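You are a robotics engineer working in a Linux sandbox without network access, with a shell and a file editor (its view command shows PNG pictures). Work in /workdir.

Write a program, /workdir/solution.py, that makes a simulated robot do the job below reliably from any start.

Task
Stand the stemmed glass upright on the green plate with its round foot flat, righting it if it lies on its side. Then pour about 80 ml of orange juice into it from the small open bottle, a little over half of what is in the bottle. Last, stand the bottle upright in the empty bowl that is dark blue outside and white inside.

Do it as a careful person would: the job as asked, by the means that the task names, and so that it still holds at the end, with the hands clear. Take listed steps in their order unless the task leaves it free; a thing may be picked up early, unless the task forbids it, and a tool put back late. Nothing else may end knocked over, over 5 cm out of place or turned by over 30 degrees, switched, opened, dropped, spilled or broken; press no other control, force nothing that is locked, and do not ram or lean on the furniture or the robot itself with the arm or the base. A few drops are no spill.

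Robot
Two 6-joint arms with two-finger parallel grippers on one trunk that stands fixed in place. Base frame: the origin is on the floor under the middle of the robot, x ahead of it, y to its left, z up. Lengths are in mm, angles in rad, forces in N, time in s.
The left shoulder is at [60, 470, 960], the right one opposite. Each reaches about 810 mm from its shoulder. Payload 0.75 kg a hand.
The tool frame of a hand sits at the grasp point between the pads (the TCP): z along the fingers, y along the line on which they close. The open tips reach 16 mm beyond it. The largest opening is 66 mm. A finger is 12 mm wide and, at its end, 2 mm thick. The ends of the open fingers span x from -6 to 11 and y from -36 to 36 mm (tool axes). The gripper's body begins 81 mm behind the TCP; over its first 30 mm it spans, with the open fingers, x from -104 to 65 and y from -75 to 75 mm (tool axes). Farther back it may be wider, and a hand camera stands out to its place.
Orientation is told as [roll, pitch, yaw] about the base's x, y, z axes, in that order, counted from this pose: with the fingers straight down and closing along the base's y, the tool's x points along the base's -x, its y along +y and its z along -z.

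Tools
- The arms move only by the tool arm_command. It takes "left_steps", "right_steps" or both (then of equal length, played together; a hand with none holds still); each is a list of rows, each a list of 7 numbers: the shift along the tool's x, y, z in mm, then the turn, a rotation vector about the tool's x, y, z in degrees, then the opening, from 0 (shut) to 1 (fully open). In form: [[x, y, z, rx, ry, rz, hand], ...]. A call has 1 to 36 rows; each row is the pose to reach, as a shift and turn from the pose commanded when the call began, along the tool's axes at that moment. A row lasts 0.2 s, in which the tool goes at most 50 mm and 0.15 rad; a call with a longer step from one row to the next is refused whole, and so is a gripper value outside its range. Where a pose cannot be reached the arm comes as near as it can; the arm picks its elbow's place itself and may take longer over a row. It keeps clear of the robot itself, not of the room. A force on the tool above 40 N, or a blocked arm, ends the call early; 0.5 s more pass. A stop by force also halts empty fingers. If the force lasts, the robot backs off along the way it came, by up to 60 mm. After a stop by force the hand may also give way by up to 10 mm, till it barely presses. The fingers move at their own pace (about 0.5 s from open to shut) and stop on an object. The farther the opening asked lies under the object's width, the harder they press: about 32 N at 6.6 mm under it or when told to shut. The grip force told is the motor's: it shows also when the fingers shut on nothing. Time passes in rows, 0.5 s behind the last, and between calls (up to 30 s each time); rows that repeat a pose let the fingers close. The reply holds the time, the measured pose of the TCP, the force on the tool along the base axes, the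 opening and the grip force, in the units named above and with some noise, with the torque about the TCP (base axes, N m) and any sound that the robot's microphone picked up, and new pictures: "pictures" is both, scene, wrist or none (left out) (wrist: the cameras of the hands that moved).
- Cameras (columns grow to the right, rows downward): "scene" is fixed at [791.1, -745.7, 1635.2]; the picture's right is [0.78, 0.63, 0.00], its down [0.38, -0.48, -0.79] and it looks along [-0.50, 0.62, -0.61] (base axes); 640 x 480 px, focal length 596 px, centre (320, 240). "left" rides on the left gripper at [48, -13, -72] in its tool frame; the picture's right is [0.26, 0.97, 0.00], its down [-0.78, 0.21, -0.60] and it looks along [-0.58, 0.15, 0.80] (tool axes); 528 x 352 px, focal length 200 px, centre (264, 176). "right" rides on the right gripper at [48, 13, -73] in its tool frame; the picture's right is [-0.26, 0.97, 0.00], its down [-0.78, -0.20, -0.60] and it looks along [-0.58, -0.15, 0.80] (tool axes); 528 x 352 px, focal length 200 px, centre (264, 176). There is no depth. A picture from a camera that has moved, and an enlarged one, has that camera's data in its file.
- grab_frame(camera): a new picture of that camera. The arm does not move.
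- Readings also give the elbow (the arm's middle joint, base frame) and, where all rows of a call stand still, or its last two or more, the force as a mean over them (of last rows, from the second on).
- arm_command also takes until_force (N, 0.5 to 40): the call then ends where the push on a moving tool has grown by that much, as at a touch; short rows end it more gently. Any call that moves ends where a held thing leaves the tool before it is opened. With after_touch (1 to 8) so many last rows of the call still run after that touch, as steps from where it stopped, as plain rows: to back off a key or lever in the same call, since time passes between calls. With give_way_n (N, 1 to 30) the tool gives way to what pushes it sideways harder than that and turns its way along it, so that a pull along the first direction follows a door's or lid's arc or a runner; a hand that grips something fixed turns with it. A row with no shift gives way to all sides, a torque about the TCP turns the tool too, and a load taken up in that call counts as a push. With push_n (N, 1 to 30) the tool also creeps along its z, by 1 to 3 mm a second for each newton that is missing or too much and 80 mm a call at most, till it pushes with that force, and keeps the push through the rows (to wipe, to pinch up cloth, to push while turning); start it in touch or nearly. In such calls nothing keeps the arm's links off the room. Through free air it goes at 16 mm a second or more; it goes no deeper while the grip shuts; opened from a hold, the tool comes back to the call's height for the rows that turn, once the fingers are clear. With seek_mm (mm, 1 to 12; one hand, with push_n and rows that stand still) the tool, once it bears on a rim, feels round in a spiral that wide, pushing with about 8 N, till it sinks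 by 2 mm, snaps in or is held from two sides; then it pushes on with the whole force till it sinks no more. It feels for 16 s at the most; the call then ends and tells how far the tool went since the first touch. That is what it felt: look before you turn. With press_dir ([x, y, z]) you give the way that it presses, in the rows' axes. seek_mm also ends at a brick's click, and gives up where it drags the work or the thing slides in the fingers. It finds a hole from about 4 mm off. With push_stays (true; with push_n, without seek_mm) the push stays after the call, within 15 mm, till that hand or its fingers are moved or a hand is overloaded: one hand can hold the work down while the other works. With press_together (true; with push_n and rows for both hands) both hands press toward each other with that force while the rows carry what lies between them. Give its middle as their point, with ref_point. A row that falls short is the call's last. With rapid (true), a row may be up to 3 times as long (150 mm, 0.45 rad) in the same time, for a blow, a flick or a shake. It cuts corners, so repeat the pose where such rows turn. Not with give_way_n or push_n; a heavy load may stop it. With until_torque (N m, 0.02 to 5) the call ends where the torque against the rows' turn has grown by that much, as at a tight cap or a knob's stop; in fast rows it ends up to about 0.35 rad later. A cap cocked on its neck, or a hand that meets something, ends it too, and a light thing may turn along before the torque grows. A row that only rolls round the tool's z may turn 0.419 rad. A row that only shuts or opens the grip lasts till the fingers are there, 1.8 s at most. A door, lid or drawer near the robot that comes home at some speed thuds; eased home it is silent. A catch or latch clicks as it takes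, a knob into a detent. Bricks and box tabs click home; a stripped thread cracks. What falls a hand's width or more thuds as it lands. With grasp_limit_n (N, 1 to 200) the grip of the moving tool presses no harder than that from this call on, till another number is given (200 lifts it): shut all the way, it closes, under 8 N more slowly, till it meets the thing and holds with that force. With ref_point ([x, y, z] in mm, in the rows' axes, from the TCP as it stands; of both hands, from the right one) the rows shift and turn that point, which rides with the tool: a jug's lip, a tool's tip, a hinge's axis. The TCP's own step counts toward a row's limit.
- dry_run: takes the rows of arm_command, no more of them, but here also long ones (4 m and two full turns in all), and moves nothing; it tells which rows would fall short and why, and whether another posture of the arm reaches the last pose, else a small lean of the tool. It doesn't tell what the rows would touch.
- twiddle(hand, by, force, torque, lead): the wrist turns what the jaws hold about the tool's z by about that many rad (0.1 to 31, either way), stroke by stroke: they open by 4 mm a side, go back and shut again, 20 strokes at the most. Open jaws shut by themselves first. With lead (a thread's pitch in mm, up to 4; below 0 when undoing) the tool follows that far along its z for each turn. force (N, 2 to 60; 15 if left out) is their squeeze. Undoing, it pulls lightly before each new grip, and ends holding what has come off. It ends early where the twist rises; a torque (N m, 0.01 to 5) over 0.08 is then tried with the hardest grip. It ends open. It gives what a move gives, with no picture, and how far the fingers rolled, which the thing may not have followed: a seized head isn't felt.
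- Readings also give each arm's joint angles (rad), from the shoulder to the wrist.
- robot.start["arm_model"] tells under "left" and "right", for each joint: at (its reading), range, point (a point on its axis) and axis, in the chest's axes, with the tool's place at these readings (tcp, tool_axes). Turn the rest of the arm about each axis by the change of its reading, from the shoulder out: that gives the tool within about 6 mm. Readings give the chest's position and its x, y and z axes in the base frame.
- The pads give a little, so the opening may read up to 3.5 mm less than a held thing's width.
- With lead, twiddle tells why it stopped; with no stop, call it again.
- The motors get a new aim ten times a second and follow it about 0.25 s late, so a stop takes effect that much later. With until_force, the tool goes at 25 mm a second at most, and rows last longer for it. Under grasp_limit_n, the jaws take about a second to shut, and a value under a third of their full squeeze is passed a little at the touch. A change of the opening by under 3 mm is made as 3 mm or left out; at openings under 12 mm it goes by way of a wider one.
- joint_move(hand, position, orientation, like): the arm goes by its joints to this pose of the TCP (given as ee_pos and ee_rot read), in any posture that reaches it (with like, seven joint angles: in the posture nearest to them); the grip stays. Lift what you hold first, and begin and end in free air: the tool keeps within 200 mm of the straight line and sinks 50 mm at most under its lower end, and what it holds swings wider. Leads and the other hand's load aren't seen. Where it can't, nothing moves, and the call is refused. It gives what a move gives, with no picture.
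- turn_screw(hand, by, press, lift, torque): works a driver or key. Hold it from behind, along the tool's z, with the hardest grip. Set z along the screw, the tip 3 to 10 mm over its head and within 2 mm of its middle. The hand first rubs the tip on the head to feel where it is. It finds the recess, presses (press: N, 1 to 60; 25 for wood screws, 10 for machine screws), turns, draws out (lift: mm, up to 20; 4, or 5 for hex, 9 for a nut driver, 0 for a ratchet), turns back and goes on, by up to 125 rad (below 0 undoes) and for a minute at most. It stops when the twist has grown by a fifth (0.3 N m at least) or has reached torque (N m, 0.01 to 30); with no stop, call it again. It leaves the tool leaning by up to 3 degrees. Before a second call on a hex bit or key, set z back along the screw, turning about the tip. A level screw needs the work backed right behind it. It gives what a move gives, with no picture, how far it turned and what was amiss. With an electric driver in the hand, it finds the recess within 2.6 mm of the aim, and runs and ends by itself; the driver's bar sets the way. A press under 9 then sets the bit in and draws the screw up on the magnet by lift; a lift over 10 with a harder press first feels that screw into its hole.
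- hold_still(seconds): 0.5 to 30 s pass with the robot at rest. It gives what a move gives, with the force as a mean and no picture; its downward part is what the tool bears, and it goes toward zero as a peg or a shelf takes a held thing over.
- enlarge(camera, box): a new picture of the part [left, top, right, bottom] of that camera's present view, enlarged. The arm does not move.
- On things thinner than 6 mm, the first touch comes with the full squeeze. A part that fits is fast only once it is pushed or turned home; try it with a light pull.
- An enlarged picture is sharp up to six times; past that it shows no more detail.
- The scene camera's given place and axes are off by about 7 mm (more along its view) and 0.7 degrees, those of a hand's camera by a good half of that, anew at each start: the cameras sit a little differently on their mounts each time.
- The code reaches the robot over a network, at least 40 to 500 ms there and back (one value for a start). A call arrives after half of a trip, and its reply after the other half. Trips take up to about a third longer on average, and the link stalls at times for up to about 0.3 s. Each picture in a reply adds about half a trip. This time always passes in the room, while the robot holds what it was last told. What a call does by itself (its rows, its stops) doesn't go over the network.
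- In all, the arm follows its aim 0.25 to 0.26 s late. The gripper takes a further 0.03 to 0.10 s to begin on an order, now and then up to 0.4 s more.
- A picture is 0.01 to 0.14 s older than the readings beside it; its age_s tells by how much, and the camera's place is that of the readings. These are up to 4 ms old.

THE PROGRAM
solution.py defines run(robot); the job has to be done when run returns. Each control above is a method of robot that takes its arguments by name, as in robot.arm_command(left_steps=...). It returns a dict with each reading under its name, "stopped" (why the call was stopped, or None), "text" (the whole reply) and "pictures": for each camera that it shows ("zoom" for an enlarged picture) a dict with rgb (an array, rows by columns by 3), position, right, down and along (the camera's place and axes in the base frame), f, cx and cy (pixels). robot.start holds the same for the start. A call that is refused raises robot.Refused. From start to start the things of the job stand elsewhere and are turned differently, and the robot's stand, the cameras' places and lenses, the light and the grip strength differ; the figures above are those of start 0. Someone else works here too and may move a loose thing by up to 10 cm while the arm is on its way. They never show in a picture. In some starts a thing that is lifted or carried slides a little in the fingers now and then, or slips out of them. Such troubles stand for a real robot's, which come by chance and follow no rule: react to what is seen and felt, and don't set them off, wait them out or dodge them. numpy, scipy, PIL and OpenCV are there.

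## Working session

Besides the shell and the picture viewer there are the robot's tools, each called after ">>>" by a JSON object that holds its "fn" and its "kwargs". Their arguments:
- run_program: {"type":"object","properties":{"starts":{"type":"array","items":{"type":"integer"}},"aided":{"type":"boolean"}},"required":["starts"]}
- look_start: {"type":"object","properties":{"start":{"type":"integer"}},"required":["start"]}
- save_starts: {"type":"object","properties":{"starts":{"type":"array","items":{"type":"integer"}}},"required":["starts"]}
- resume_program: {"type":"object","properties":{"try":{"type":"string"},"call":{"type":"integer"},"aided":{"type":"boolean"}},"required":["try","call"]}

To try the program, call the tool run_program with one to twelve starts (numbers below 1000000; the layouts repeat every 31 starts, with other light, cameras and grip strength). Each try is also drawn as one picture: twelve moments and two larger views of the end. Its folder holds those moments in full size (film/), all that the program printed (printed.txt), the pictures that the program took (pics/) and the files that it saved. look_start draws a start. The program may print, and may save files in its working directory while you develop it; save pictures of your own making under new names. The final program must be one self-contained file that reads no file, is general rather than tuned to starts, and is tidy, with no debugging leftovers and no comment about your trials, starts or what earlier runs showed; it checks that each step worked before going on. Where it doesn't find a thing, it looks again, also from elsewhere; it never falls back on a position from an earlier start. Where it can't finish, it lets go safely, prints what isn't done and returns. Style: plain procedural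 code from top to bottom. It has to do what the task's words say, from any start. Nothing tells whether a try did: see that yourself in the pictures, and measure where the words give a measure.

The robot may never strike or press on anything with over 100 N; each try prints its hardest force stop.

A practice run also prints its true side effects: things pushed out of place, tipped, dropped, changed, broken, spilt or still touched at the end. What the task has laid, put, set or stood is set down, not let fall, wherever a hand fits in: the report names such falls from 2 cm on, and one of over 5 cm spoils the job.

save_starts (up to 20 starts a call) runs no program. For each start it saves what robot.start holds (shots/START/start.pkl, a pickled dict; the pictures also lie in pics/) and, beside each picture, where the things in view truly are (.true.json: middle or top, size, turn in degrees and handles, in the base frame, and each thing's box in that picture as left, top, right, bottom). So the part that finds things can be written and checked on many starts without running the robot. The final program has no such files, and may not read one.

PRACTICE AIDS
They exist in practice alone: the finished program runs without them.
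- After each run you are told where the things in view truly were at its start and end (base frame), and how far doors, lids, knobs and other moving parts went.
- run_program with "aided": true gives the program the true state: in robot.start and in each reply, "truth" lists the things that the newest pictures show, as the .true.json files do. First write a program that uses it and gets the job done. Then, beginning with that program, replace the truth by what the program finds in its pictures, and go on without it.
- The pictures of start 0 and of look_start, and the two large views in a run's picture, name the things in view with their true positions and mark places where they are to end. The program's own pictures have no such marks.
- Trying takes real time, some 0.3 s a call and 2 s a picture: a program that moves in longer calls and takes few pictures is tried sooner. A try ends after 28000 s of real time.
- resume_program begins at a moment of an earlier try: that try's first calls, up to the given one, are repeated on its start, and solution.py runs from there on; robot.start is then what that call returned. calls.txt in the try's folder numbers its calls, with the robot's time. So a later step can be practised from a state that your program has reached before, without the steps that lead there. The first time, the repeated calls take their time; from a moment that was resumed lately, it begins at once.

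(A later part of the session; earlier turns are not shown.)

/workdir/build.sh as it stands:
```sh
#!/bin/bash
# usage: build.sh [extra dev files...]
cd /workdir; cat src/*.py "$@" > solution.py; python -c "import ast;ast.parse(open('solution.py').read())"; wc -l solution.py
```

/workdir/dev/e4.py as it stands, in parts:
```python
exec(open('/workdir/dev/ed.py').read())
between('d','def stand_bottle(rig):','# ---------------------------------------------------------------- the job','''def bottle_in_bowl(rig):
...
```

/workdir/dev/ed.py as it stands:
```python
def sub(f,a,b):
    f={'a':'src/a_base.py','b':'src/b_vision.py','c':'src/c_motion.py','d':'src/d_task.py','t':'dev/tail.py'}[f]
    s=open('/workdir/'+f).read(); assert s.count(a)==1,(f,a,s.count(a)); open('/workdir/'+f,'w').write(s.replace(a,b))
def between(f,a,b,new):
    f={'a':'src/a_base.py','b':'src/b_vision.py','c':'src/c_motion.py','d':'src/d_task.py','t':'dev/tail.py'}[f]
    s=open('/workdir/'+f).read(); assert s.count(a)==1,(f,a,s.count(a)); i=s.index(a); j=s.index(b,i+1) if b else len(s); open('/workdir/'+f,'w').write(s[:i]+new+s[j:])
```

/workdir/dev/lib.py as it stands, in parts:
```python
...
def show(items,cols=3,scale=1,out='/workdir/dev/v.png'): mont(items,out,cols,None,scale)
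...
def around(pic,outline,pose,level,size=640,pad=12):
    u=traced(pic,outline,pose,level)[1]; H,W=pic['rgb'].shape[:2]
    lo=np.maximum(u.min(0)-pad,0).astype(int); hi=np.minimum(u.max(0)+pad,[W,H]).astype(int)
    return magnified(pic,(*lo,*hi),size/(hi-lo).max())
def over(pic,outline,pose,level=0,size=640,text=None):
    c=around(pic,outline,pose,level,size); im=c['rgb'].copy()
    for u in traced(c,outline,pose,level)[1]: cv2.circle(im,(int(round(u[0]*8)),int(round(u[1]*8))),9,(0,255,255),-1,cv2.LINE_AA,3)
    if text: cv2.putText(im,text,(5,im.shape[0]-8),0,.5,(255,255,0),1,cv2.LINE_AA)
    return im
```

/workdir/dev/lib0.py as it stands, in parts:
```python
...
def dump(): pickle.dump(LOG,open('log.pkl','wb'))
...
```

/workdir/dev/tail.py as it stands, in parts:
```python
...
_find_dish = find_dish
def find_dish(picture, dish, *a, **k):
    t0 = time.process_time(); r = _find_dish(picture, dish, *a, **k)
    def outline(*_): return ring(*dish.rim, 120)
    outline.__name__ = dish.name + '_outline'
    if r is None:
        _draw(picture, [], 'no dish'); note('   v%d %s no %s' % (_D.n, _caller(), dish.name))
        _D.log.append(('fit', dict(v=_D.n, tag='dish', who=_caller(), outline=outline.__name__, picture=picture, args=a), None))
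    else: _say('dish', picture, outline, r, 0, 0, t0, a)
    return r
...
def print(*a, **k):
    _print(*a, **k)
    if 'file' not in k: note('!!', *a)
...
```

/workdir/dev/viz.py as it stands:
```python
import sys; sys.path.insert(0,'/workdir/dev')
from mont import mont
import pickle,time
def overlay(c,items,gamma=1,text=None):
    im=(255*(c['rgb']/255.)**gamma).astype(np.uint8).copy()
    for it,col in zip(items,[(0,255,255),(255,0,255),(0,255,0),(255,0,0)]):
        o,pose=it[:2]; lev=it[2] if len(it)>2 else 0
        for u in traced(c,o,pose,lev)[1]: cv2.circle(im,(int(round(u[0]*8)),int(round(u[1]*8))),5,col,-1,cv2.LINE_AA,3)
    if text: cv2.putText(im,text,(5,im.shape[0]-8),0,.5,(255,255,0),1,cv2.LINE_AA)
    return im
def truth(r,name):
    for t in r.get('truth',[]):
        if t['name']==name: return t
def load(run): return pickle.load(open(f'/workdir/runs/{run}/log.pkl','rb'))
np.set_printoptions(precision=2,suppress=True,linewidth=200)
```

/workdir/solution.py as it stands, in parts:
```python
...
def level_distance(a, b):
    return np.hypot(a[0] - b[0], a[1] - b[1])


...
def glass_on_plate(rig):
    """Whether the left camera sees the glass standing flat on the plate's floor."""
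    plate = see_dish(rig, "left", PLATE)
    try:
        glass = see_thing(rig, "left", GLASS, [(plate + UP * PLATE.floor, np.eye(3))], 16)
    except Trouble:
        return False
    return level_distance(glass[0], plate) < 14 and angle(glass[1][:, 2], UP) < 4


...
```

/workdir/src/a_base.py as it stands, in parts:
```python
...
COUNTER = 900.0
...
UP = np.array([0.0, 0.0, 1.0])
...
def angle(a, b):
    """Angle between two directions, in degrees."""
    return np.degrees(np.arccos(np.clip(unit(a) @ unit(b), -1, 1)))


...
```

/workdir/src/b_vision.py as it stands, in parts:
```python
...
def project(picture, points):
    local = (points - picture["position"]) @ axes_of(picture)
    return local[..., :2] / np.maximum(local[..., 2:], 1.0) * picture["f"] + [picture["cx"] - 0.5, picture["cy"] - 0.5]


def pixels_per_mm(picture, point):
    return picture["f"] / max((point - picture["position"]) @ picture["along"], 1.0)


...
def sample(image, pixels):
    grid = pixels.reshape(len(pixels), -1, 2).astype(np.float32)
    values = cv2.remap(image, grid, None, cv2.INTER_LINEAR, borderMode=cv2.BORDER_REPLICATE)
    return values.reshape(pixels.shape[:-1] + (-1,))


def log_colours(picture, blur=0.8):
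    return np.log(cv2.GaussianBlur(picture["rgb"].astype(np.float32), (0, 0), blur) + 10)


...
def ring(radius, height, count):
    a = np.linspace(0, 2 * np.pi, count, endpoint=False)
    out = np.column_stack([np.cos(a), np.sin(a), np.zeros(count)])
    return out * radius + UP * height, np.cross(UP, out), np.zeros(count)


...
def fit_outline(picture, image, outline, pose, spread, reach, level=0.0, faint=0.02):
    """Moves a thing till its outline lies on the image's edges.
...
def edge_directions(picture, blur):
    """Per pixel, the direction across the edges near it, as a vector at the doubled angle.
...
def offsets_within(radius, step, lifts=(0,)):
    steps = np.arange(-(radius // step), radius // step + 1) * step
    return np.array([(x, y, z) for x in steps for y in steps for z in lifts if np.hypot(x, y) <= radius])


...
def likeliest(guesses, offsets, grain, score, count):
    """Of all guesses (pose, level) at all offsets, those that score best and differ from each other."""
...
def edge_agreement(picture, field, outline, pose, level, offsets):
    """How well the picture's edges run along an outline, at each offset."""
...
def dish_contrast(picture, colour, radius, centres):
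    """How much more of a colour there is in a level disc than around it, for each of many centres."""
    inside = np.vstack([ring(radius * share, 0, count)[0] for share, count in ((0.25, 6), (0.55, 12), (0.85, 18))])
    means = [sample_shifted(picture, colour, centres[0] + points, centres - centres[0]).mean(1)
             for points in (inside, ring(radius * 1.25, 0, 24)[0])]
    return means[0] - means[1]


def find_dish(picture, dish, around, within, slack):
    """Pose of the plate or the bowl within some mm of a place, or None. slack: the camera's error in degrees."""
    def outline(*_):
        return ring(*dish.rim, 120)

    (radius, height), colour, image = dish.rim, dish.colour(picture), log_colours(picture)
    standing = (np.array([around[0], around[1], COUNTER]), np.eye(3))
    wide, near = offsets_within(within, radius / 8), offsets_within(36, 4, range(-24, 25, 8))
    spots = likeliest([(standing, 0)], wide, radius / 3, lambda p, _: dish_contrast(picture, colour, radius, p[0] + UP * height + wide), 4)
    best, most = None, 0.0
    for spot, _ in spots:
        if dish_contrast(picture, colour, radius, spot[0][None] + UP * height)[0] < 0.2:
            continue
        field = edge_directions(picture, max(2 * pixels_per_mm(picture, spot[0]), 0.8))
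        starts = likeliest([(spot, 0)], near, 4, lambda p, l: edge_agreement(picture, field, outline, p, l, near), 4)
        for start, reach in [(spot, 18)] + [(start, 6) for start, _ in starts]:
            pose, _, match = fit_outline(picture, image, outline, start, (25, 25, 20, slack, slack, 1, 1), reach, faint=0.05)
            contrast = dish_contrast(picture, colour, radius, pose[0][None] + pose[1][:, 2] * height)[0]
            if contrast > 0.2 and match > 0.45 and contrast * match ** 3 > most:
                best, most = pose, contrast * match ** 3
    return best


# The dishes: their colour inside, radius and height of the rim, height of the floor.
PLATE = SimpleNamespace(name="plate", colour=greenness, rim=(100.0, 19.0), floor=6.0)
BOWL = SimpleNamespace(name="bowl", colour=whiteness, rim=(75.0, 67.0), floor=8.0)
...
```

View /workdir/dev/v.png

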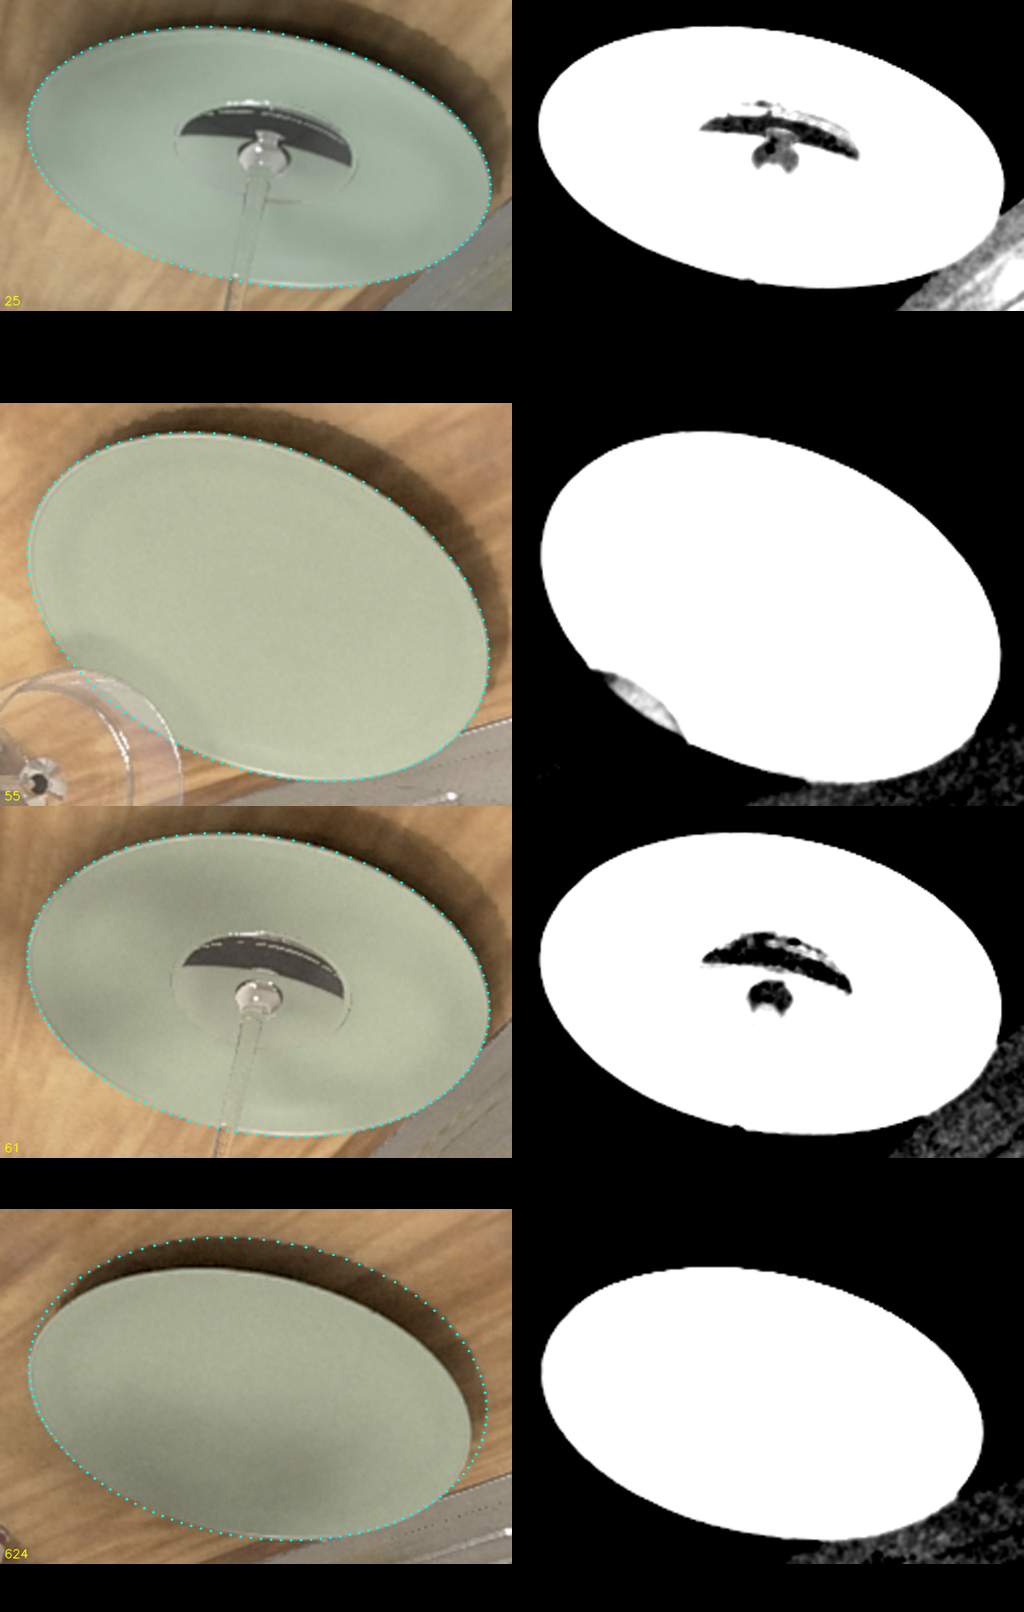

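```bash
cd /workdir && cp -r src dev/src_040 && python - <<'E'
exec(open('/workdir/dev/ed.py').read())
between('b','def find_dish(','# The dishes: their colour','''def find_dish(picture, dish, around, within, slack):
    """Pose of the plate or the bowl within some mm of a place, or None. slack: the camera's error in degrees."""
    def outline(*_):
        return ring(*dish.rim, 120)

    (radius, height), colour, image = dish.rim, dish.colour(picture), log_colours(picture)
    standing, spread = (np.array([around[0], around[1], COUNTER]), np.eye(3)), (25, 25, 20, slack, slack, 1, 1)
    wide, near = offsets_within(within, radius / 8), offsets_within(36, 4, range(-24, 25, 8))
    spots = likeliest([(standing, 0)], wide, radius / 3, lambda p, _: dish_contrast(picture, colour, radius, p[0] + UP * height + wide), 4)
    best, most = None, 0.0
    for spot, _ in spots:
        if dish_contrast(picture, colour, radius, spot[0][None] + UP * height)[0] < 0.2:
            continue
        field = edge_directions(picture, max(2 * pixels_per_mm(picture, spot[0]), 0.8))
        starts = likeliest([(spot, 0)], near, 4, lambda p, l: edge_agreement(picture, field, outline, p, l, near), 4)
        for start, _ in [fit_outline(picture, colour, outline, spot, spread, 18, faint=0.05)[:2]] + starts:
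            pose, _, match = fit_outline(picture, image, outline, start, spread, 6, faint=0.05)
            contrast = dish_contrast(picture, colour, radius, pose[0][None] + pose[1][:, 2] * height)[0]
            filled = sample(colour, project(picture, pose[0] + ring(0.94 * radius, height, 60)[0] @ pose[1].T)).mean()
            if contrast > 0.2 and match > 0.45 and contrast * filled * match ** 3 > most:
                best, most = pose, contrast * filled * match ** 3
    return best


''')
E
cat > dev/t63.py <<'E'
exec(open('/workdir/dev/lib.py').read())
from multiprocessing import Pool
D=pickle.load(open('dev/dishes.pkl','rb'))
def f(i):
    d=D[i]; dish={'plate':PLATE,'bowl':BOWL}[d['dish']]
    a=d['args']
    t=time.process_time(); r=find_dish(d['picture'],dish,*a[-3:]); return r,time.process_time()-t
with Pool(2) as P: R=P.map(f,range(len(D)),chunksize=8)
pickle.dump(R,open('dev/dish_new.pkl','wb'))
print('time',np.mean([t for _,t in R]))
for i,(d,(r,_)) in enumerate(zip(D,R)):
    p=d['pose']
    if p is None or r is None:
        print(i,d['run'],d['v'],d['who'],d['dish'],'old',p is not None,'new',r is not None); continue
    dp=np.linalg.norm(p[0]-r[0]); da=angle(p[1][:,2],r[1][:,2])
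    if dp>(3 if d['args'][-1]==5 else 8) or da>0.8: print(i,d['run'],d['v'],d['who'],d['dish'],d['args'][-1],'dp %.1f da %.1f'%(dp,da),'old t %.1f z %.0f new t %.1f z %.0f'%(angle(p[1][:,2],UP),p[0][2]-900,angle(r[1][:,2],UP),r[0][2]-900))
E
OMP_NUM_THREADS=1 timeout 570 python dev/t63.py
```

```text
time 0.4584328590157368
624 040_start3 12 stand_glass plate 5 dp 13.5 da 3.9 old t 6.7 z 22 new t 3.3 z 20
668 040_start9 11 stand_glass plate 5 dp 12.8 da 3.9 old t 3.5 z 0 new t 2.9 z -3
690 040_start9 124 steer<stand_in bowl old False new False
```

```bash
cd /workdir && cat > dev/t62.py <<'E'
exec(open('/workdir/dev/lib.py').read())
D=pickle.load(open('dev/dishes.pkl','rb')); R=pickle.load(open('dev/dish_new.pkl','rb'))
ims=[]
for i in (624,668):
    d=D[i]; dish={'plate':PLATE,'bowl':BOWL}[d['dish']]
    o=lambda *_: ring(*dish.rim,120)
    ims.append(over(d['picture'],o,d['pose'],text='old %d'%i))
    ims.append(over(d['picture'],o,R[i][0],text='new %d'%i))
ims.append(D[690]['picture']['rgb'])
show(ims,2,0.7)
E
python dev/t62.py
```

```text
(no output)
```

View /workdir/dev/v.png

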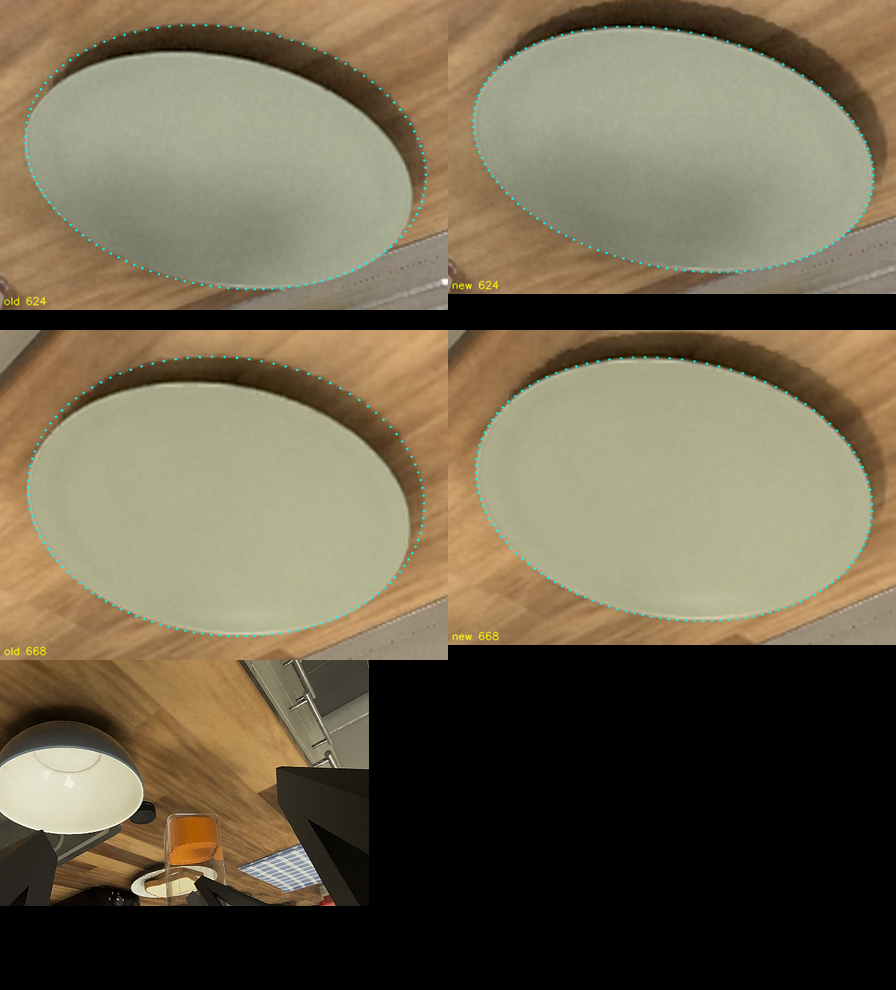

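```bash
cd /workdir && python - <<'E'
exec(open('/workdir/dev/ed.py').read())
sub('d',"level_distance(glass[0], plate) < 14 and","level_distance(glass[0], plate) < 17 and")
E
./build.sh && python - <<'E'
import ast,re,collections
s=open('/workdir/solution.py').read()
t=ast.parse(s)
names=[]
for n in t.body:
    if isinstance(n,(ast.FunctionDef,ast.ClassDef)): names.append(n.name)
    elif isinstance(n,ast.Assign):
        for x in n.targets:
            names+= [y.id for y in ast.walk(x) if isinstance(y,ast.Name)]
    elif isinstance(n,(ast.Import,ast.ImportFrom)): names+=[a.asname or a.name for a in n.names]
used=collections.Counter(n.id for n in ast.walk(t) if isinstance(n,ast.Name) and isinstance(n.ctx,ast.Load))
print('unused',[n for n in names if not used[n]])
for f in ast.walk(t):
    if isinstance(f,ast.FunctionDef):
        st={n.id for n in ast.walk(f) if isinstance(n,ast.Name) and isinstance(n.ctx,ast.Store)}|{a.arg for a in f.args.args}
        ld={n.id for n in ast.walk(f) if isinstance(n,ast.Name) and isinstance(n.ctx,ast.Load)}
        u=st-ld-{'_'}
        if u: print(f.name,u)
L=[len(l) for l in s.split('\n')]
print('long',collections.Counter((x//10)*10 for x in L if x>110))
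for i,l in enumerate(s.split('\n')):
    if len(l)>128: print(i+1,len(l),l[:70])
E
./build.sh dev/tail.py
```

```text
1304 solution.py
unused ['run']
glass_outline {'level', 'up'}
fingers_outline {'level', 'up', 'eye'}
long Counter({110: 48, 120: 32, 130: 2, 140: 1})
49 129 SPILLING = ((10, 20, 34, 50.5, 67.5, 81, 92), (95, 90, 85, 80, 75, 70,
490 139     spots = likeliest([(standing, 0)], wide, radius / 3, lambda p, _: 
511 130 GLASS = SimpleNamespace(name="glass", height=GLASS_HEIGHT, width=2 * S
512 140 BOTTLE = SimpleNamespace(name="bottle", height=BOTTLE_HEIGHT, width=2 
1010 129     A glass that has pivoted far in the fingers is laid down again: th
1446 solution.py
```

>>> {"fn": "run_program", "kwargs": {"starts": [23], "aided": true}}

```text
start 23: the program ran to its end; ended at 452 s after 238 calls; force stops 0; side effects: none; picture: runs/041_start23/film.png
truly, at the start (base frame, mm): coupe glass middle [430.0, -394.0, 957.0], turned -72.0 degrees; side plate middle [474.0, -238.0, 910.0], turned -71.0 degrees; juice bottle middle [471.0, 180.0, 964.0], turned -175.0 degrees; cereal bowl middle [365.0, 42.0, 934.0], turned -83.0 degrees; lid middle [430.0, -530.0, 1007.0], turned -90.0 degrees; tea tin middle [430.0, -530.0, 956.0], turned -90.0 degrees; bottle cap middle [520.0, 240.0, 908.0], turned -90.0 degrees; tea towel middle [433.0, 770.0, 903.0], its own corners [[319.0, 603.0, 901.0], [324.0, 605.0, 903.0], [323.0, 612.0, 904.0], [323.0, 616.0, 906.0]], 27% lying open; slice of bread middle [666.0, 507.0, 926.0]; slice of bread middle [664.0, 510.0, 913.0]; bread plate middle [665.0, 510.0, 910.0], turned -90.0 degrees; sponge middle [675.0, -522.0, 914.0]
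truly, at the end (base frame, mm): coupe glass middle [475.0, -238.0, 983.0], turned -140.0 degrees; side plate middle [474.0, -238.0, 910.0], turned -71.0 degrees; juice bottle middle [365.0, 41.0, 972.0], turned 125.0 degrees; cereal bowl middle [365.0, 42.0, 934.0], turned -83.0 degrees; lid middle [430.0, -530.0, 1007.0], turned -90.0 degrees; bottle cap middle [520.0, 240.0, 908.0], turned -90.0 degrees; tea tin middle [430.0, -530.0, 956.0], turned -90.0 degrees
truly, parts that move: spray rocker turns from 12 (shut) to 0 (open) degrees: 0 at the start, 0 to 0 on the way, 0 at the end; pause button slides from 3 (shut) to 0 (open) mm: -0 at the start, -0 to -0 on the way, -0 at the end; spray head slides from 0 (shut) to 150 (open) mm: -0 at the start, -0 to -0 on the way, -0 at the end; toaster browning dial turns from 0 (shut) to 250 (open) degrees: 100 at the start, 100 to 100 on the way, 100 at the end
Done: the glass stands on the plate with about 85 ml in it, the bottle in the bowl.
```

```bash
cd /workdir && grep -E "POURED|TIPPED|SLIDE True|FINAL|!!|HELD" runs/041_start23/dbg.txt | cut -c1-200
```

```text
   HELD glass tcp in thing [-0.   0.  65.2] dip 11.3 lean 0.0
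   POURED 0.0 level 70.2 full 0.0 tcp in thing [ 0.3  0.  34.2] dip 1.1
   TIPPED v43 read 73.9 true 69 mouth-glass [ 8.6 12.6 68.8]
   POURED 0.0 level 71.8 full 70.2 tcp in thing [ 0.3  0.  34.2] dip 1.1
   TIPPED v49 read 83.4 true 79 mouth-glass [ 4.4 10.9 54.4]
   POURED 22.3 level 58.6 full 70.2 tcp in thing [ 0.3  0.  34.2] dip 1.1
   SLIDE True tcp in thing [ 0.3  0.  34.2] dip 1.1 -> seen [ 6.   1.1 39.3] dip 5.5
   POURED 22.3 level 58.6 full 70.2 tcp in thing [ 5.9  0.  39.4] dip 5.5
   TIPPED v62 read 89.5 true 85 mouth-glass [ 5.3  6.6 40.8]
   POURED 61.1 level 38.4 full 70.2 tcp in thing [ 5.9  0.  39.4] dip 5.5
   TIPPED v68 read 93.2 true 89 mouth-glass [ 5.3  8.  36.6]
   POURED 73.7 level 31.8 full 70.2 tcp in thing [ 5.9  0.  39.4] dip 5.5
   TIPPED v74 read 93.9 true 89 mouth-glass [ 6.   6.1 35.8]
   POURED 85.2 level 25.8 full 70.2 tcp in thing [ 5.9  0.  39.4] dip 5.5
   SLIDE True tcp in thing [ 5.9  0.  39.4] dip 5.5 -> seen [-3.   0.6 28.6] dip 9.5
   HELD bottle tcp in thing [-0.8  0.  80. ] dip 52.0 lean 0.0
!! Done: the glass stands on the plate with about 85 ml in it, the bottle in the bowl.
   FINAL level 25.3 -> 86.3 ml (own 85.2) m 0.43 [365.0, 41.0, 972.0] tilt 0 [365.0, 42.0, 934.0] tilt 0
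```

View /workdir/runs/041_start23/film.png

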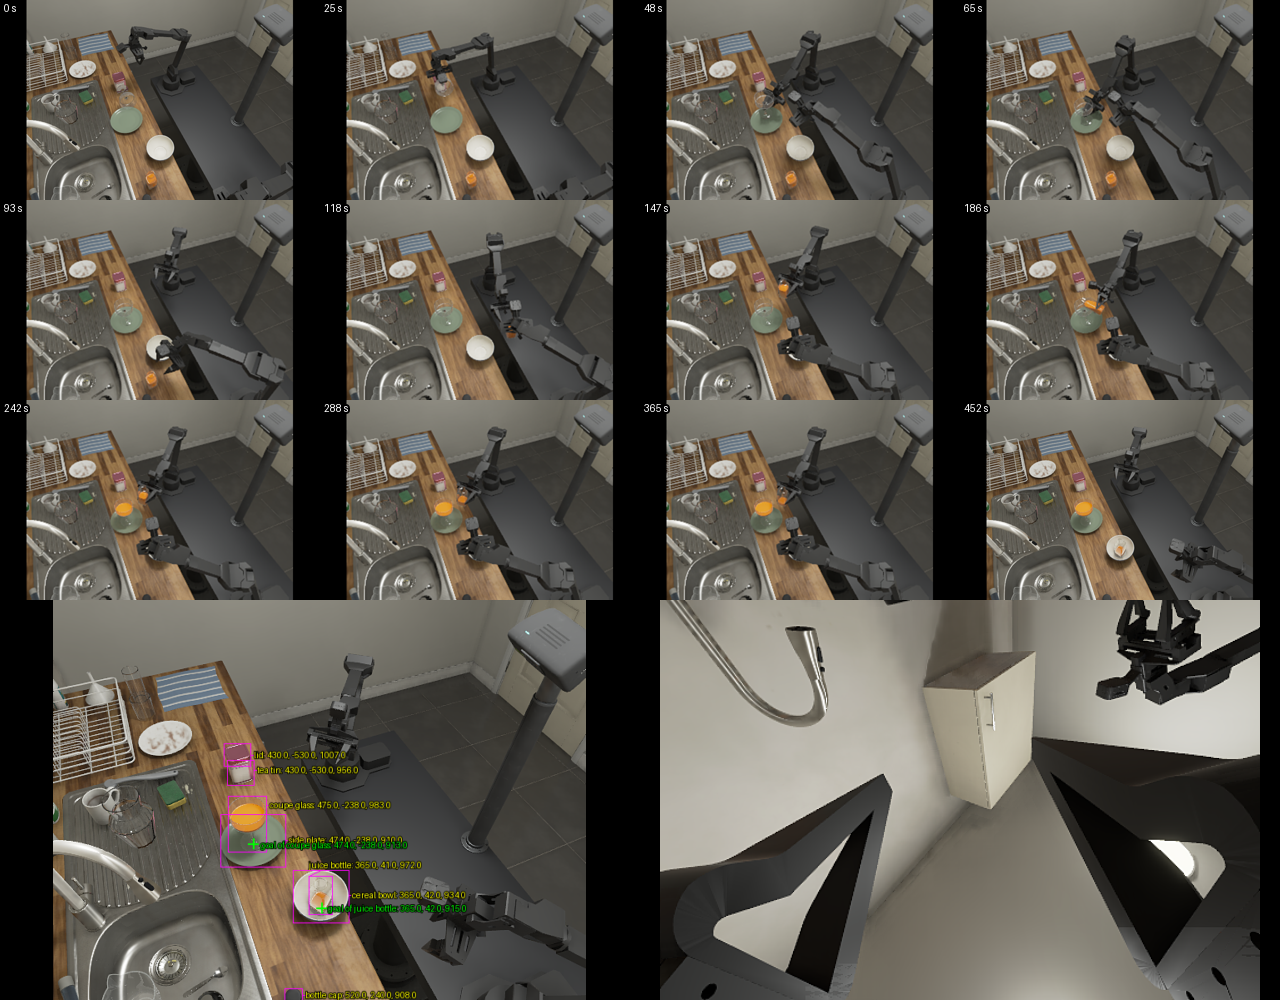

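```bash
cd /workdir && python -c "
import random
random.seed(5)
for r in (0,3,6,9,12,16,19,22,25,28): print(31*random.randint(2,32000)+r,end=', ')"
```

```text
632803, 259535, 753554, 364259, 807810, 701422, 957423, 854878, 751651, 662405, 
```

>>> {"fn": "run_program", "kwargs": {"starts": [632803,259535,753554,364259,807810,701422,957423,854878,751651,662405], "aided": false}}

```text
start 632803: the program ran to its end; ended at 357 s after 200 calls; force stops 0; side effects: none; picture: runs/042_start632803/film.png
truly, at the start (base frame, mm): coupe glass middle [467.0, -332.0, 948.0], turned -160.0 degrees; side plate middle [456.0, -103.0, 910.0], turned 75.0 degrees; juice bottle middle [449.0, 324.0, 964.0], turned 115.0 degrees; cereal bowl middle [493.0, 145.0, 934.0], turned -136.0 degrees; lid middle [480.0, -480.0, 1007.0], turned -90.0 degrees; tea tin middle [480.0, -480.0, 956.0], turned -90.0 degrees; bottle cap middle [570.0, 290.0, 908.0], turned -90.0 degrees
truly, at the end (base frame, mm): coupe glass middle [456.0, -103.0, 983.0], turned -156.0 degrees; side plate middle [456.0, -103.0, 910.0], turned 75.0 degrees; juice bottle middle [493.0, 144.0, 973.0], turned 142.0 degrees; cereal bowl middle [493.0, 144.0, 934.0], turned -134.0 degrees; lid middle [480.0, -480.0, 1007.0], turned -90.0 degrees; tea tin middle [480.0, -480.0, 956.0], turned -90.0 degrees; bottle cap middle [570.0, 290.0, 908.0], turned -90.0 degrees
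truly, parts that move: spray rocker turns from 12 (shut) to 0 (open) degrees: 0 at the start, 0 to 0 on the way, 0 at the end; spray head slides from 0 (shut) to 150 (open) mm: -0 at the start, -0 to -0 on the way, -0 at the end; pause button slides from 3 (shut) to 0 (open) mm: -0 at the start, -0 to -0 on the way, -0 at the end; top drawer slides from 0 (shut) to 475 (open) mm: 0 at the start, 0 to 0 on the way, 0 at the end; toaster browning dial turns from 0 (shut) to 250 (open) degrees: 100 at the start, 100 to 100 on the way, 100 at the end
Done: the glass stands on the plate with about 79 ml in it, the bottle in the bowl.

start 259535: the program ran to its end; ended at 464 s after 237 calls; force stops 0; side effects: none; picture: runs/042_start259535/film.png
truly, at the start (base frame, mm): coupe glass middle [522.0, -370.0, 952.0], turned -138.0 degrees; side plate middle [551.0, -269.0, 910.0], turned -167.0 degrees; juice bottle middle [531.0, 203.0, 964.0], turned 96.0 degrees; cereal bowl middle [556.0, -11.0, 934.0], turned 72.0 degrees; lid middle [530.0, -530.0, 1007.0], turned -90.0 degrees; tea tin middle [530.0, -530.0, 956.0], turned -90.0 degrees
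truly, at the end (base frame, mm): coupe glass middle [554.0, -273.0, 983.0], turned -172.0 degrees; side plate middle [551.0, -269.0, 910.0], turned -167.0 degrees; juice bottle middle [556.0, -13.0, 974.0], turned 49.0 degrees; cereal bowl middle [556.0, -11.0, 934.0], turned 72.0 degrees; lid middle [530.0, -530.0, 1007.0], turned -90.0 degrees
truly, parts that move: spray rocker turns from 12 (shut) to 0 (open) degrees: 0 at the start, 0 to 0 on the way, 0 at the end; spray head slides from 0 (shut) to 150 (open) mm: -0 at the start, -0 to -0 on the way, -0 at the end; toaster browning dial turns from 0 (shut) to 250 (open) degrees: 100 at the start, 100 to 100 on the way, 100 at the end; pause button slides from 3 (shut) to 0 (open) mm: -0 at the start, -0 to -0 on the way, -0 at the end
Done: the glass stands on the plate with about 80 ml in it, the bottle in the bowl.

start 753554: the program ran to its end; ended at 423 s after 226 calls; force stops 0; side effects: none; picture: runs/042_start753554/film.png
truly, at the start (base frame, mm): coupe glass middle [480.0, -309.0, 952.0], turned -90.0 degrees; side plate middle [471.0, -198.0, 910.0], turned -104.0 degrees; juice bottle middle [437.0, 321.0, 964.0], turned 63.0 degrees; cereal bowl middle [517.0, 74.0, 934.0], turned 97.0 degrees; lid middle [480.0, -480.0, 1007.0], turned -90.0 degrees; tea tin middle [480.0, -480.0, 956.0], turned -90.0 degrees; bottle cap middle [570.0, 290.0, 908.0], turned -90.0 degrees
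truly, at the end (base frame, mm): coupe glass middle [474.0, -200.0, 983.0], turned -147.0 degrees; side plate middle [471.0, -198.0, 910.0], turned -104.0 degrees; juice bottle middle [516.0, 72.0, 972.0], turned 49.0 degrees; cereal bowl middle [517.0, 74.0, 934.0], turned 98.0 degrees; lid middle [480.0, -480.0, 1007.0], turned -90.0 degrees; tea tin middle [480.0, -480.0, 956.0], turned -90.0 degrees; bottle cap middle [570.0, 290.0, 908.0], turned -90.0 degrees
truly, parts that move: spray rocker turns from 12 (shut) to 0 (open) degrees: 0 at the start, 0 to 0 on the way, 0 at the end; spray head slides from 0 (shut) to 150 (open) mm: -0 at the start, -0 to -0 on the way, -0 at the end; pause button slides from 3 (shut) to 0 (open) mm: -0 at the start, -0 to -0 on the way, -0 at the end; top drawer slides from 0 (shut) to 475 (open) mm: 0 at the start, 0 to 0 on the way, 0 at the end; toaster browning dial turns from 0 (shut) to 250 (open) degrees: 100 at the start, 100 to 100 on the way, 100 at the end; strainer knob slides from 0 (shut) to 4 (open) mm: 0 at the start, 0 to 0 on the way, 0 at the end
Done: the glass stands on the plate with about 88 ml in it, the bottle in the bowl.

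start 364259: the program ran to its end; ended at 359 s after 197 calls; force stops 0; side effects: none; picture: runs/042_start364259/film.png
truly, at the start (base frame, mm): coupe glass middle [417.0, -382.0, 948.0], turned -160.0 degrees; side plate middle [427.0, -177.0, 910.0], turned -41.0 degrees; juice bottle middle [347.0, 209.0, 964.0], turned 22.0 degrees; cereal bowl middle [485.0, 81.0, 934.0], turned 173.0 degrees; lid middle [430.0, -530.0, 1007.0], turned -90.0 degrees; tea tin middle [430.0, -530.0, 956.0], turned -90.0 degrees; bottle cap middle [520.0, 240.0, 908.0], turned -90.0 degrees; tea towel middle [433.0, 770.0, 903.0], its own corners [[319.0, 603.0, 901.0], [324.0, 605.0, 903.0], [323.0, 612.0, 904.0], [323.0, 616.0, 906.0]], 27% lying open; slice of bread middle [666.0, 507.0, 926.0]; slice of bread middle [664.0, 510.0, 913.0]; bread plate middle [665.0, 510.0, 910.0], turned -90.0 degrees; sponge middle [675.0, -439.0, 914.0]
truly, at the end (base frame, mm): coupe glass middle [430.0, -178.0, 983.0], turned -161.0 degrees; side plate middle [427.0, -177.0, 910.0], turned -41.0 degrees; juice bottle middle [486.0, 79.0, 972.0], turned 49.0 degrees; cereal bowl middle [485.0, 81.0, 934.0], turned 173.0 degrees; lid middle [430.0, -530.0, 1007.0], turned -90.0 degrees; bottle cap middle [520.0, 240.0, 908.0], turned -90.0 degrees; tea tin middle [430.0, -530.0, 956.0], turned -90.0 degrees
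truly, parts that move: spray head slides from 0 (shut) to 150 (open) mm: -0 at the start, -0 to -0 on the way, -0 at the end; spray rocker turns from 12 (shut) to 0 (open) degrees: 0 at the start, 0 to 0 on the way, 0 at the end; strainer knob slides from 0 (shut) to 4 (open) mm: 0 at the start, 0 to 0 on the way, 0 at the end
Done: the glass stands on the plate with about 80 ml in it, the bottle in the bowl.

start 807810: the program ran to its end; ended at 365 s after 219 calls; force stops 0; side effects: none; picture: runs/042_start807810/film.png
truly, at the start (base frame, mm): coupe glass middle [534.0, -363.0, 952.0], turned -60.0 degrees; side plate middle [505.0, -264.0, 910.0], turned -8.0 degrees; juice bottle middle [511.0, 200.0, 964.0], turned -79.0 degrees; cereal bowl middle [565.0, 60.0, 934.0], turned -90.0 degrees; lid middle [530.0, -530.0, 1007.0], turned -90.0 degrees; tea tin middle [530.0, -530.0, 956.0], turned -90.0 degrees
truly, at the end (base frame, mm): coupe glass middle [510.0, -268.0, 983.0], turned -137.0 degrees; side plate middle [505.0, -264.0, 910.0], turned -8.0 degrees; juice bottle middle [562.0, 58.0, 972.0], turned -129.0 degrees; cereal bowl middle [565.0, 60.0, 934.0], turned -90.0 degrees; lid middle [530.0, -530.0, 1007.0], turned -90.0 degrees
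truly, parts that move: spray rocker turns from 12 (shut) to 0 (open) degrees: 0 at the start, 0 to 0 on the way, 0 at the end; spray head slides from 0 (shut) to 150 (open) mm: -0 at the start, -0 to -0 on the way, -0 at the end; pause button slides from 3 (shut) to 0 (open) mm: -0 at the start, -0 to -0 on the way, -0 at the end; toaster browning dial turns from 0 (shut) to 250 (open) degrees: 100 at the start, 100 to 100 on the way, 100 at the end
Done: the glass stands on the plate with about 83 ml in it, the bottle in the bowl.

start 701422: the program ran to its end; ended at 322 s after 190 calls; force stops 0; side effects: none; picture: runs/042_start701422/film.png
truly, at the start (base frame, mm): coupe glass middle [417.0, -382.0, 948.0], turned -160.0 degrees; side plate middle [436.0, -190.0, 910.0], turned 20.0 degrees; juice bottle middle [349.0, 245.0, 964.0], turned 110.0 degrees; cereal bowl middle [465.0, 60.0, 934.0], turned -90.0 degrees; lid middle [430.0, -530.0, 1007.0], turned -90.0 degrees; tea tin middle [430.0, -530.0, 956.0], turned -90.0 degrees; bottle cap middle [520.0, 240.0, 908.0], turned -90.0 degrees; tea towel middle [433.0, 770.0, 903.0], its own corners [[319.0, 603.0, 901.0], [324.0, 605.0, 903.0], [323.0, 612.0, 904.0], [323.0, 616.0, 906.0]], 27% lying open; slice of bread middle [666.0, 507.0, 926.0]; slice of bread middle [664.0, 510.0, 913.0]; bread plate middle [665.0, 510.0, 910.0], turned -90.0 degrees; sponge middle [675.0, -426.0, 914.0]
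truly, at the end (base frame, mm): coupe glass middle [439.0, -191.0, 983.0], turned -160.0 degrees; side plate middle [436.0, -190.0, 910.0], turned 20.0 degrees; juice bottle middle [465.0, 57.0, 972.0], turned 136.0 degrees; cereal bowl middle [465.0, 60.0, 934.0], turned -90.0 degrees; lid middle [430.0, -530.0, 1007.0], turned -90.0 degrees; bottle cap middle [520.0, 240.0, 908.0], turned -90.0 degrees
truly, parts that move: spray rocker turns from 12 (shut) to 0 (open) degrees: 0 at the start, 0 to 0 on the way, 0 at the end; spray head slides from 0 (shut) to 150 (open) mm: -0 at the start, -0 to -0 on the way, -0 at the end; top drawer slides from 0 (shut) to 475 (open) mm: 0 at the start, 0 to 0 on the way, 0 at the end; strainer knob slides from 0 (shut) to 4 (open) mm: 0 at the start, 0 to 0 on the way, 0 at the end
Done: the glass stands on the plate with about 79 ml in it, the bottle in the bowl.

start 957423: the program ran to its end; ended at 482 s after 228 calls; force stops 0; side effects: none; picture: runs/042_start957423/film.png
truly, at the start (base frame, mm): coupe glass middle [488.0, -338.0, 956.0], turned -49.0 degrees; side plate middle [479.0, -165.0, 910.0], turned 59.0 degrees; juice bottle middle [453.0, 320.0, 964.0], turned -78.0 degrees; cereal bowl middle [471.0, 135.0, 934.0], turned -149.0 degrees; lid middle [480.0, -480.0, 1007.0], turned -90.0 degrees; tea tin middle [480.0, -480.0, 956.0], turned -90.0 degrees; bottle cap middle [570.0, 290.0, 908.0], turned -90.0 degrees
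truly, at the end (base frame, mm): coupe glass middle [480.0, -166.0, 983.0], turned -131.0 degrees; side plate middle [479.0, -165.0, 910.0], turned 60.0 degrees; juice bottle middle [469.0, 133.0, 972.0], turned -129.0 degrees; cereal bowl middle [470.0, 134.0, 934.0], turned -147.0 degrees; lid middle [480.0, -480.0, 1007.0], turned -90.0 degrees; tea tin middle [480.0, -480.0, 956.0], turned -90.0 degrees; bottle cap middle [570.0, 290.0, 908.0], turned -90.0 degrees
truly, parts that move: spray rocker turns from 12 (shut) to 0 (open) degrees: 0 at the start, 0 to 0 on the way, 0 at the end; spray head slides from 0 (shut) to 150 (open) mm: -0 at the start, -0 to -0 on the way, -0 at the end; top drawer slides from 0 (shut) to 475 (open) mm: 0 at the start, 0 to 0 on the way, 0 at the end; toaster browning dial turns from 0 (shut) to 250 (open) degrees: 100 at the start, 100 to 100 on the way, 100 at the end; toaster cancel button slides from 0 (shut) to 2 (open) mm: -0 at the start, -0 to -0 on the way, -0 at the end
Done: the glass stands on the plate with about 81 ml in it, the bottle in the bowl.

start 854878: the program ran to its end; ended at 344 s after 206 calls; force stops 0; side effects: none; picture: runs/042_start854878/film.png
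truly, at the start (base frame, mm): coupe glass middle [417.0, -382.0, 948.0], turned -160.0 degrees; side plate middle [448.0, -170.0, 910.0], turned -87.0 degrees; juice bottle middle [347.0, 163.0, 964.0], turned -85.0 degrees; cereal bowl middle [467.0, 106.0, 934.0], turned -94.0 degrees; lid middle [430.0, -530.0, 1007.0], turned -90.0 degrees; tea tin middle [430.0, -530.0, 956.0], turned -90.0 degrees; bottle cap middle [520.0, 240.0, 908.0], turned -90.0 degrees; tea towel middle [433.0, 770.0, 903.0], its own corners [[319.0, 603.0, 901.0], [324.0, 605.0, 903.0], [323.0, 612.0, 904.0], [323.0, 616.0, 906.0]], 27% lying open; slice of bread middle [666.0, 507.0, 926.0]; slice of bread middle [664.0, 510.0, 913.0]; bread plate middle [665.0, 510.0, 910.0], turned -90.0 degrees
truly, at the end (base frame, mm): coupe glass middle [451.0, -170.0, 983.0], turned -164.0 degrees; side plate middle [448.0, -170.0, 910.0], turned -87.0 degrees; juice bottle middle [470.0, 106.0, 972.0], turned -130.0 degrees; cereal bowl middle [467.0, 106.0, 934.0], turned -94.0 degrees; lid middle [430.0, -530.0, 1007.0], turned -90.0 degrees; bottle cap middle [520.0, 240.0, 908.0], turned -90.0 degrees; tea tin middle [430.0, -530.0, 956.0], turned -90.0 degrees
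truly, parts that move: spray rocker turns from 12 (shut) to 0 (open) degrees: 0 at the start, 0 to 0 on the way, 0 at the end; spray head slides from 0 (shut) to 150 (open) mm: -0 at the start, -0 to -0 on the way, -0 at the end
Done: the glass stands on the plate with about 78 ml in it, the bottle in the bowl.

start 751651: the program ran to its end; ended at 432 s after 246 calls; force stops 0; side effects: none; picture: runs/042_start751651/film.png
truly, at the start (base frame, mm): coupe glass middle [517.0, -382.0, 948.0], turned -160.0 degrees; side plate middle [491.0, -184.0, 910.0], turned 74.0 degrees; juice bottle middle [556.0, 222.0, 964.0], turned 92.0 degrees; cereal bowl middle [565.0, 60.0, 934.0], turned -90.0 degrees; lid middle [530.0, -530.0, 1007.0], turned -90.0 degrees; tea tin middle [530.0, -530.0, 956.0], turned -90.0 degrees
truly, at the end (base frame, mm): coupe glass middle [494.0, -185.0, 983.0], turned -162.0 degrees; side plate middle [491.0, -184.0, 910.0], turned 74.0 degrees; juice bottle middle [563.0, 57.0, 972.0], turned 49.0 degrees; cereal bowl middle [565.0, 60.0, 934.0], turned -90.0 degrees; lid middle [530.0, -530.0, 1007.0], turned -90.0 degrees
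truly, parts that move: spray rocker turns from 12 (shut) to 0 (open) degrees: 0 at the start, 0 to 0 on the way, 0 at the end; spray head slides from 0 (shut) to 150 (open) mm: -0 at the start, -0 to -0 on the way, -0 at the end; pause button slides from 3 (shut) to 0 (open) mm: -0 at the start, -0 to -0 on the way, -0 at the end; toaster browning dial turns from 0 (shut) to 250 (open) degrees: 100 at the start, 100 to 100 on the way, 100 at the end; top drawer slides from 0 (shut) to 475 (open) mm: 0 at the start, 0 to 0 on the way, 0 at the end; strainer knob slides from 0 (shut) to 4 (open) mm: 0 at the start, 0 to 0 on the way, 0 at the end
Done: the glass stands on the plate with about 81 ml in it, the bottle in the bowl.

start 662405: the program ran to its end; ended at 392 s after 232 calls; force stops 0; side effects: none; picture: runs/042_start662405/film.png
truly, at the start (base frame, mm): coupe glass middle [467.0, -332.0, 948.0], turned -160.0 degrees; side plate middle [484.0, -102.0, 910.0], turned -98.0 degrees; juice bottle middle [380.0, 278.0, 964.0], turned 71.0 degrees; cereal bowl middle [537.0, 133.0, 934.0], turned -113.0 degrees; lid middle [480.0, -480.0, 1007.0], turned -90.0 degrees; tea tin middle [480.0, -480.0, 956.0], turned -90.0 degrees; bottle cap middle [570.0, 290.0, 908.0], turned -90.0 degrees
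truly, at the end (base frame, mm): coupe glass middle [487.0, -102.0, 983.0], turned -154.0 degrees; side plate middle [484.0, -102.0, 910.0], turned -98.0 degrees; juice bottle middle [536.0, 132.0, 972.0], turned 58.0 degrees; cereal bowl middle [537.0, 133.0, 934.0], turned -113.0 degrees; lid middle [480.0, -480.0, 1007.0], turned -90.0 degrees; tea tin middle [480.0, -480.0, 956.0], turned -90.0 degrees; bottle cap middle [570.0, 290.0, 908.0], turned -90.0 degrees
truly, parts that move: spray head slides from 0 (shut) to 150 (open) mm: -0 at the start, -0 to -0 on the way, -0 at the end; pause button slides from 3 (shut) to 0 (open) mm: -0 at the start, -0 to -0 on the way, -0 at the end; spray rocker turns from 12 (shut) to 0 (open) degrees: 0 at the start, 0 to 0 on the way, 0 at the end
Done: the glass stands on the plate with about 81 ml in it, the bottle in the bowl.
```

```bash
cd /workdir && for r in runs/042_*; do echo "== $r"; grep -E "POURED|SLIDE True|!!|HELD glass|REFUSED" $r/dbg.txt | awk '/POURED/{printf "%s(%s/%s) ",$2,$4,$6; next} /SLIDE/{printf "SLIDE "; next} /HELD/{printf "[dip %s lean %s] ", $(NF-2), $NF; next} {print}' | cut -c1-260; done
```

```text
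== runs/042_start259535
[dip 12.8 lean 0.0] 0.0(71.0/0.0) 2.7(69.6/71.0) 61.1(39.2/71.0) 74.9(32.0/71.0) 79.9(29.4/71.0) !! Done: the glass stands on the plate with about 80 ml in it, the bottle in the bowl.
== runs/042_start364259
[dip 13.8 lean 0.0] SLIDE 0.0(71.8/0.0) 0.4(71.6/71.8) 44.9(48.4/71.8) 69.9(35.4/71.8) 79.9(30.2/71.8) !! Done: the glass stands on the plate with about 80 ml in it, the bottle in the bowl.
== runs/042_start632803
[dip 13.0 lean 0.0] 0.0(71.0/0.0) SLIDE 0.0(73.8/0.0) 0.0(74.6/73.8) 51.8(46.8/73.8) 79.5(32.4/73.8) !! Done: the glass stands on the plate with about 79 ml in it, the bottle in the bowl.
== runs/042_start662405
[dip 16.7 lean 0.0] SLIDE 0.0(80.2/0.0) SLIDE 0.0(73.6/0.0) 0.0(75.0/73.6) 51.8(46.6/73.6) 75.6(34.2/73.6) 80.6(31.6/73.6) SLIDE !! Done: the glass stands on the plate with about 81 ml in it, the bottle in the bowl.
== runs/042_start701422
[dip 16.9 lean 0.0] 0.0(71.4/0.0) 10.4(66.0/71.4) 55.3(42.6/71.4) 78.7(30.4/71.4) !! Done: the glass stands on the plate with about 79 ml in it, the bottle in the bowl.
== runs/042_start751651
[dip 15.6 lean 0.0] 0.0(71.0/0.0) 0.0(71.2/71.0) 33.0(53.8/71.0) SLIDE 35.7(52.4/71.0) 66.4(36.4/71.0) SLIDE 66.0(36.6/71.0) 85.6(26.4/71.0) SLIDE 81.4(28.6/71.0) !! Done: the glass stands on the plate with about 81 ml in it, the bottle in the bowl.
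== runs/042_start753554
[dip 17.4 lean 0.0] 0.0(71.2/0.0) 0.0(71.2/71.2) 33.4(53.8/71.2) 71.0(34.2/71.2) 73.0(33.2/71.2) 88.3(25.2/71.2) !! Done: the glass stands on the plate with about 88 ml in it, the bottle in the bowl.
== runs/042_start807810
[dip 13.6 lean 0.0] 0.0(71.2/0.0) 0.4(71.0/71.2) 46.8(46.8/71.2) 73.0(33.2/71.2) 82.6(28.2/71.2) !! Done: the glass stands on the plate with about 83 ml in it, the bottle in the bowl.
== runs/042_start854878
[dip 12.0 lean 0.0] 0.0(71.6/0.0) 5.8(68.6/71.6) 57.6(41.6/71.6) 77.2(31.4/71.6) SLIDE 78.0(31.0/71.6) !! Done: the glass stands on the plate with about 78 ml in it, the bottle in the bowl.
== runs/042_start957423
[dip 12.6 lean 0.0] 0.0(71.4/0.0) 0.0(71.4/71.4) 32.3(54.6/71.4) SLIDE 33.0(54.2/71.4) 68.4(35.8/71.4) 81.0(29.2/71.4) !! Done: the glass stands on the plate with about 81 ml in it, the bottle in the bowl.
```

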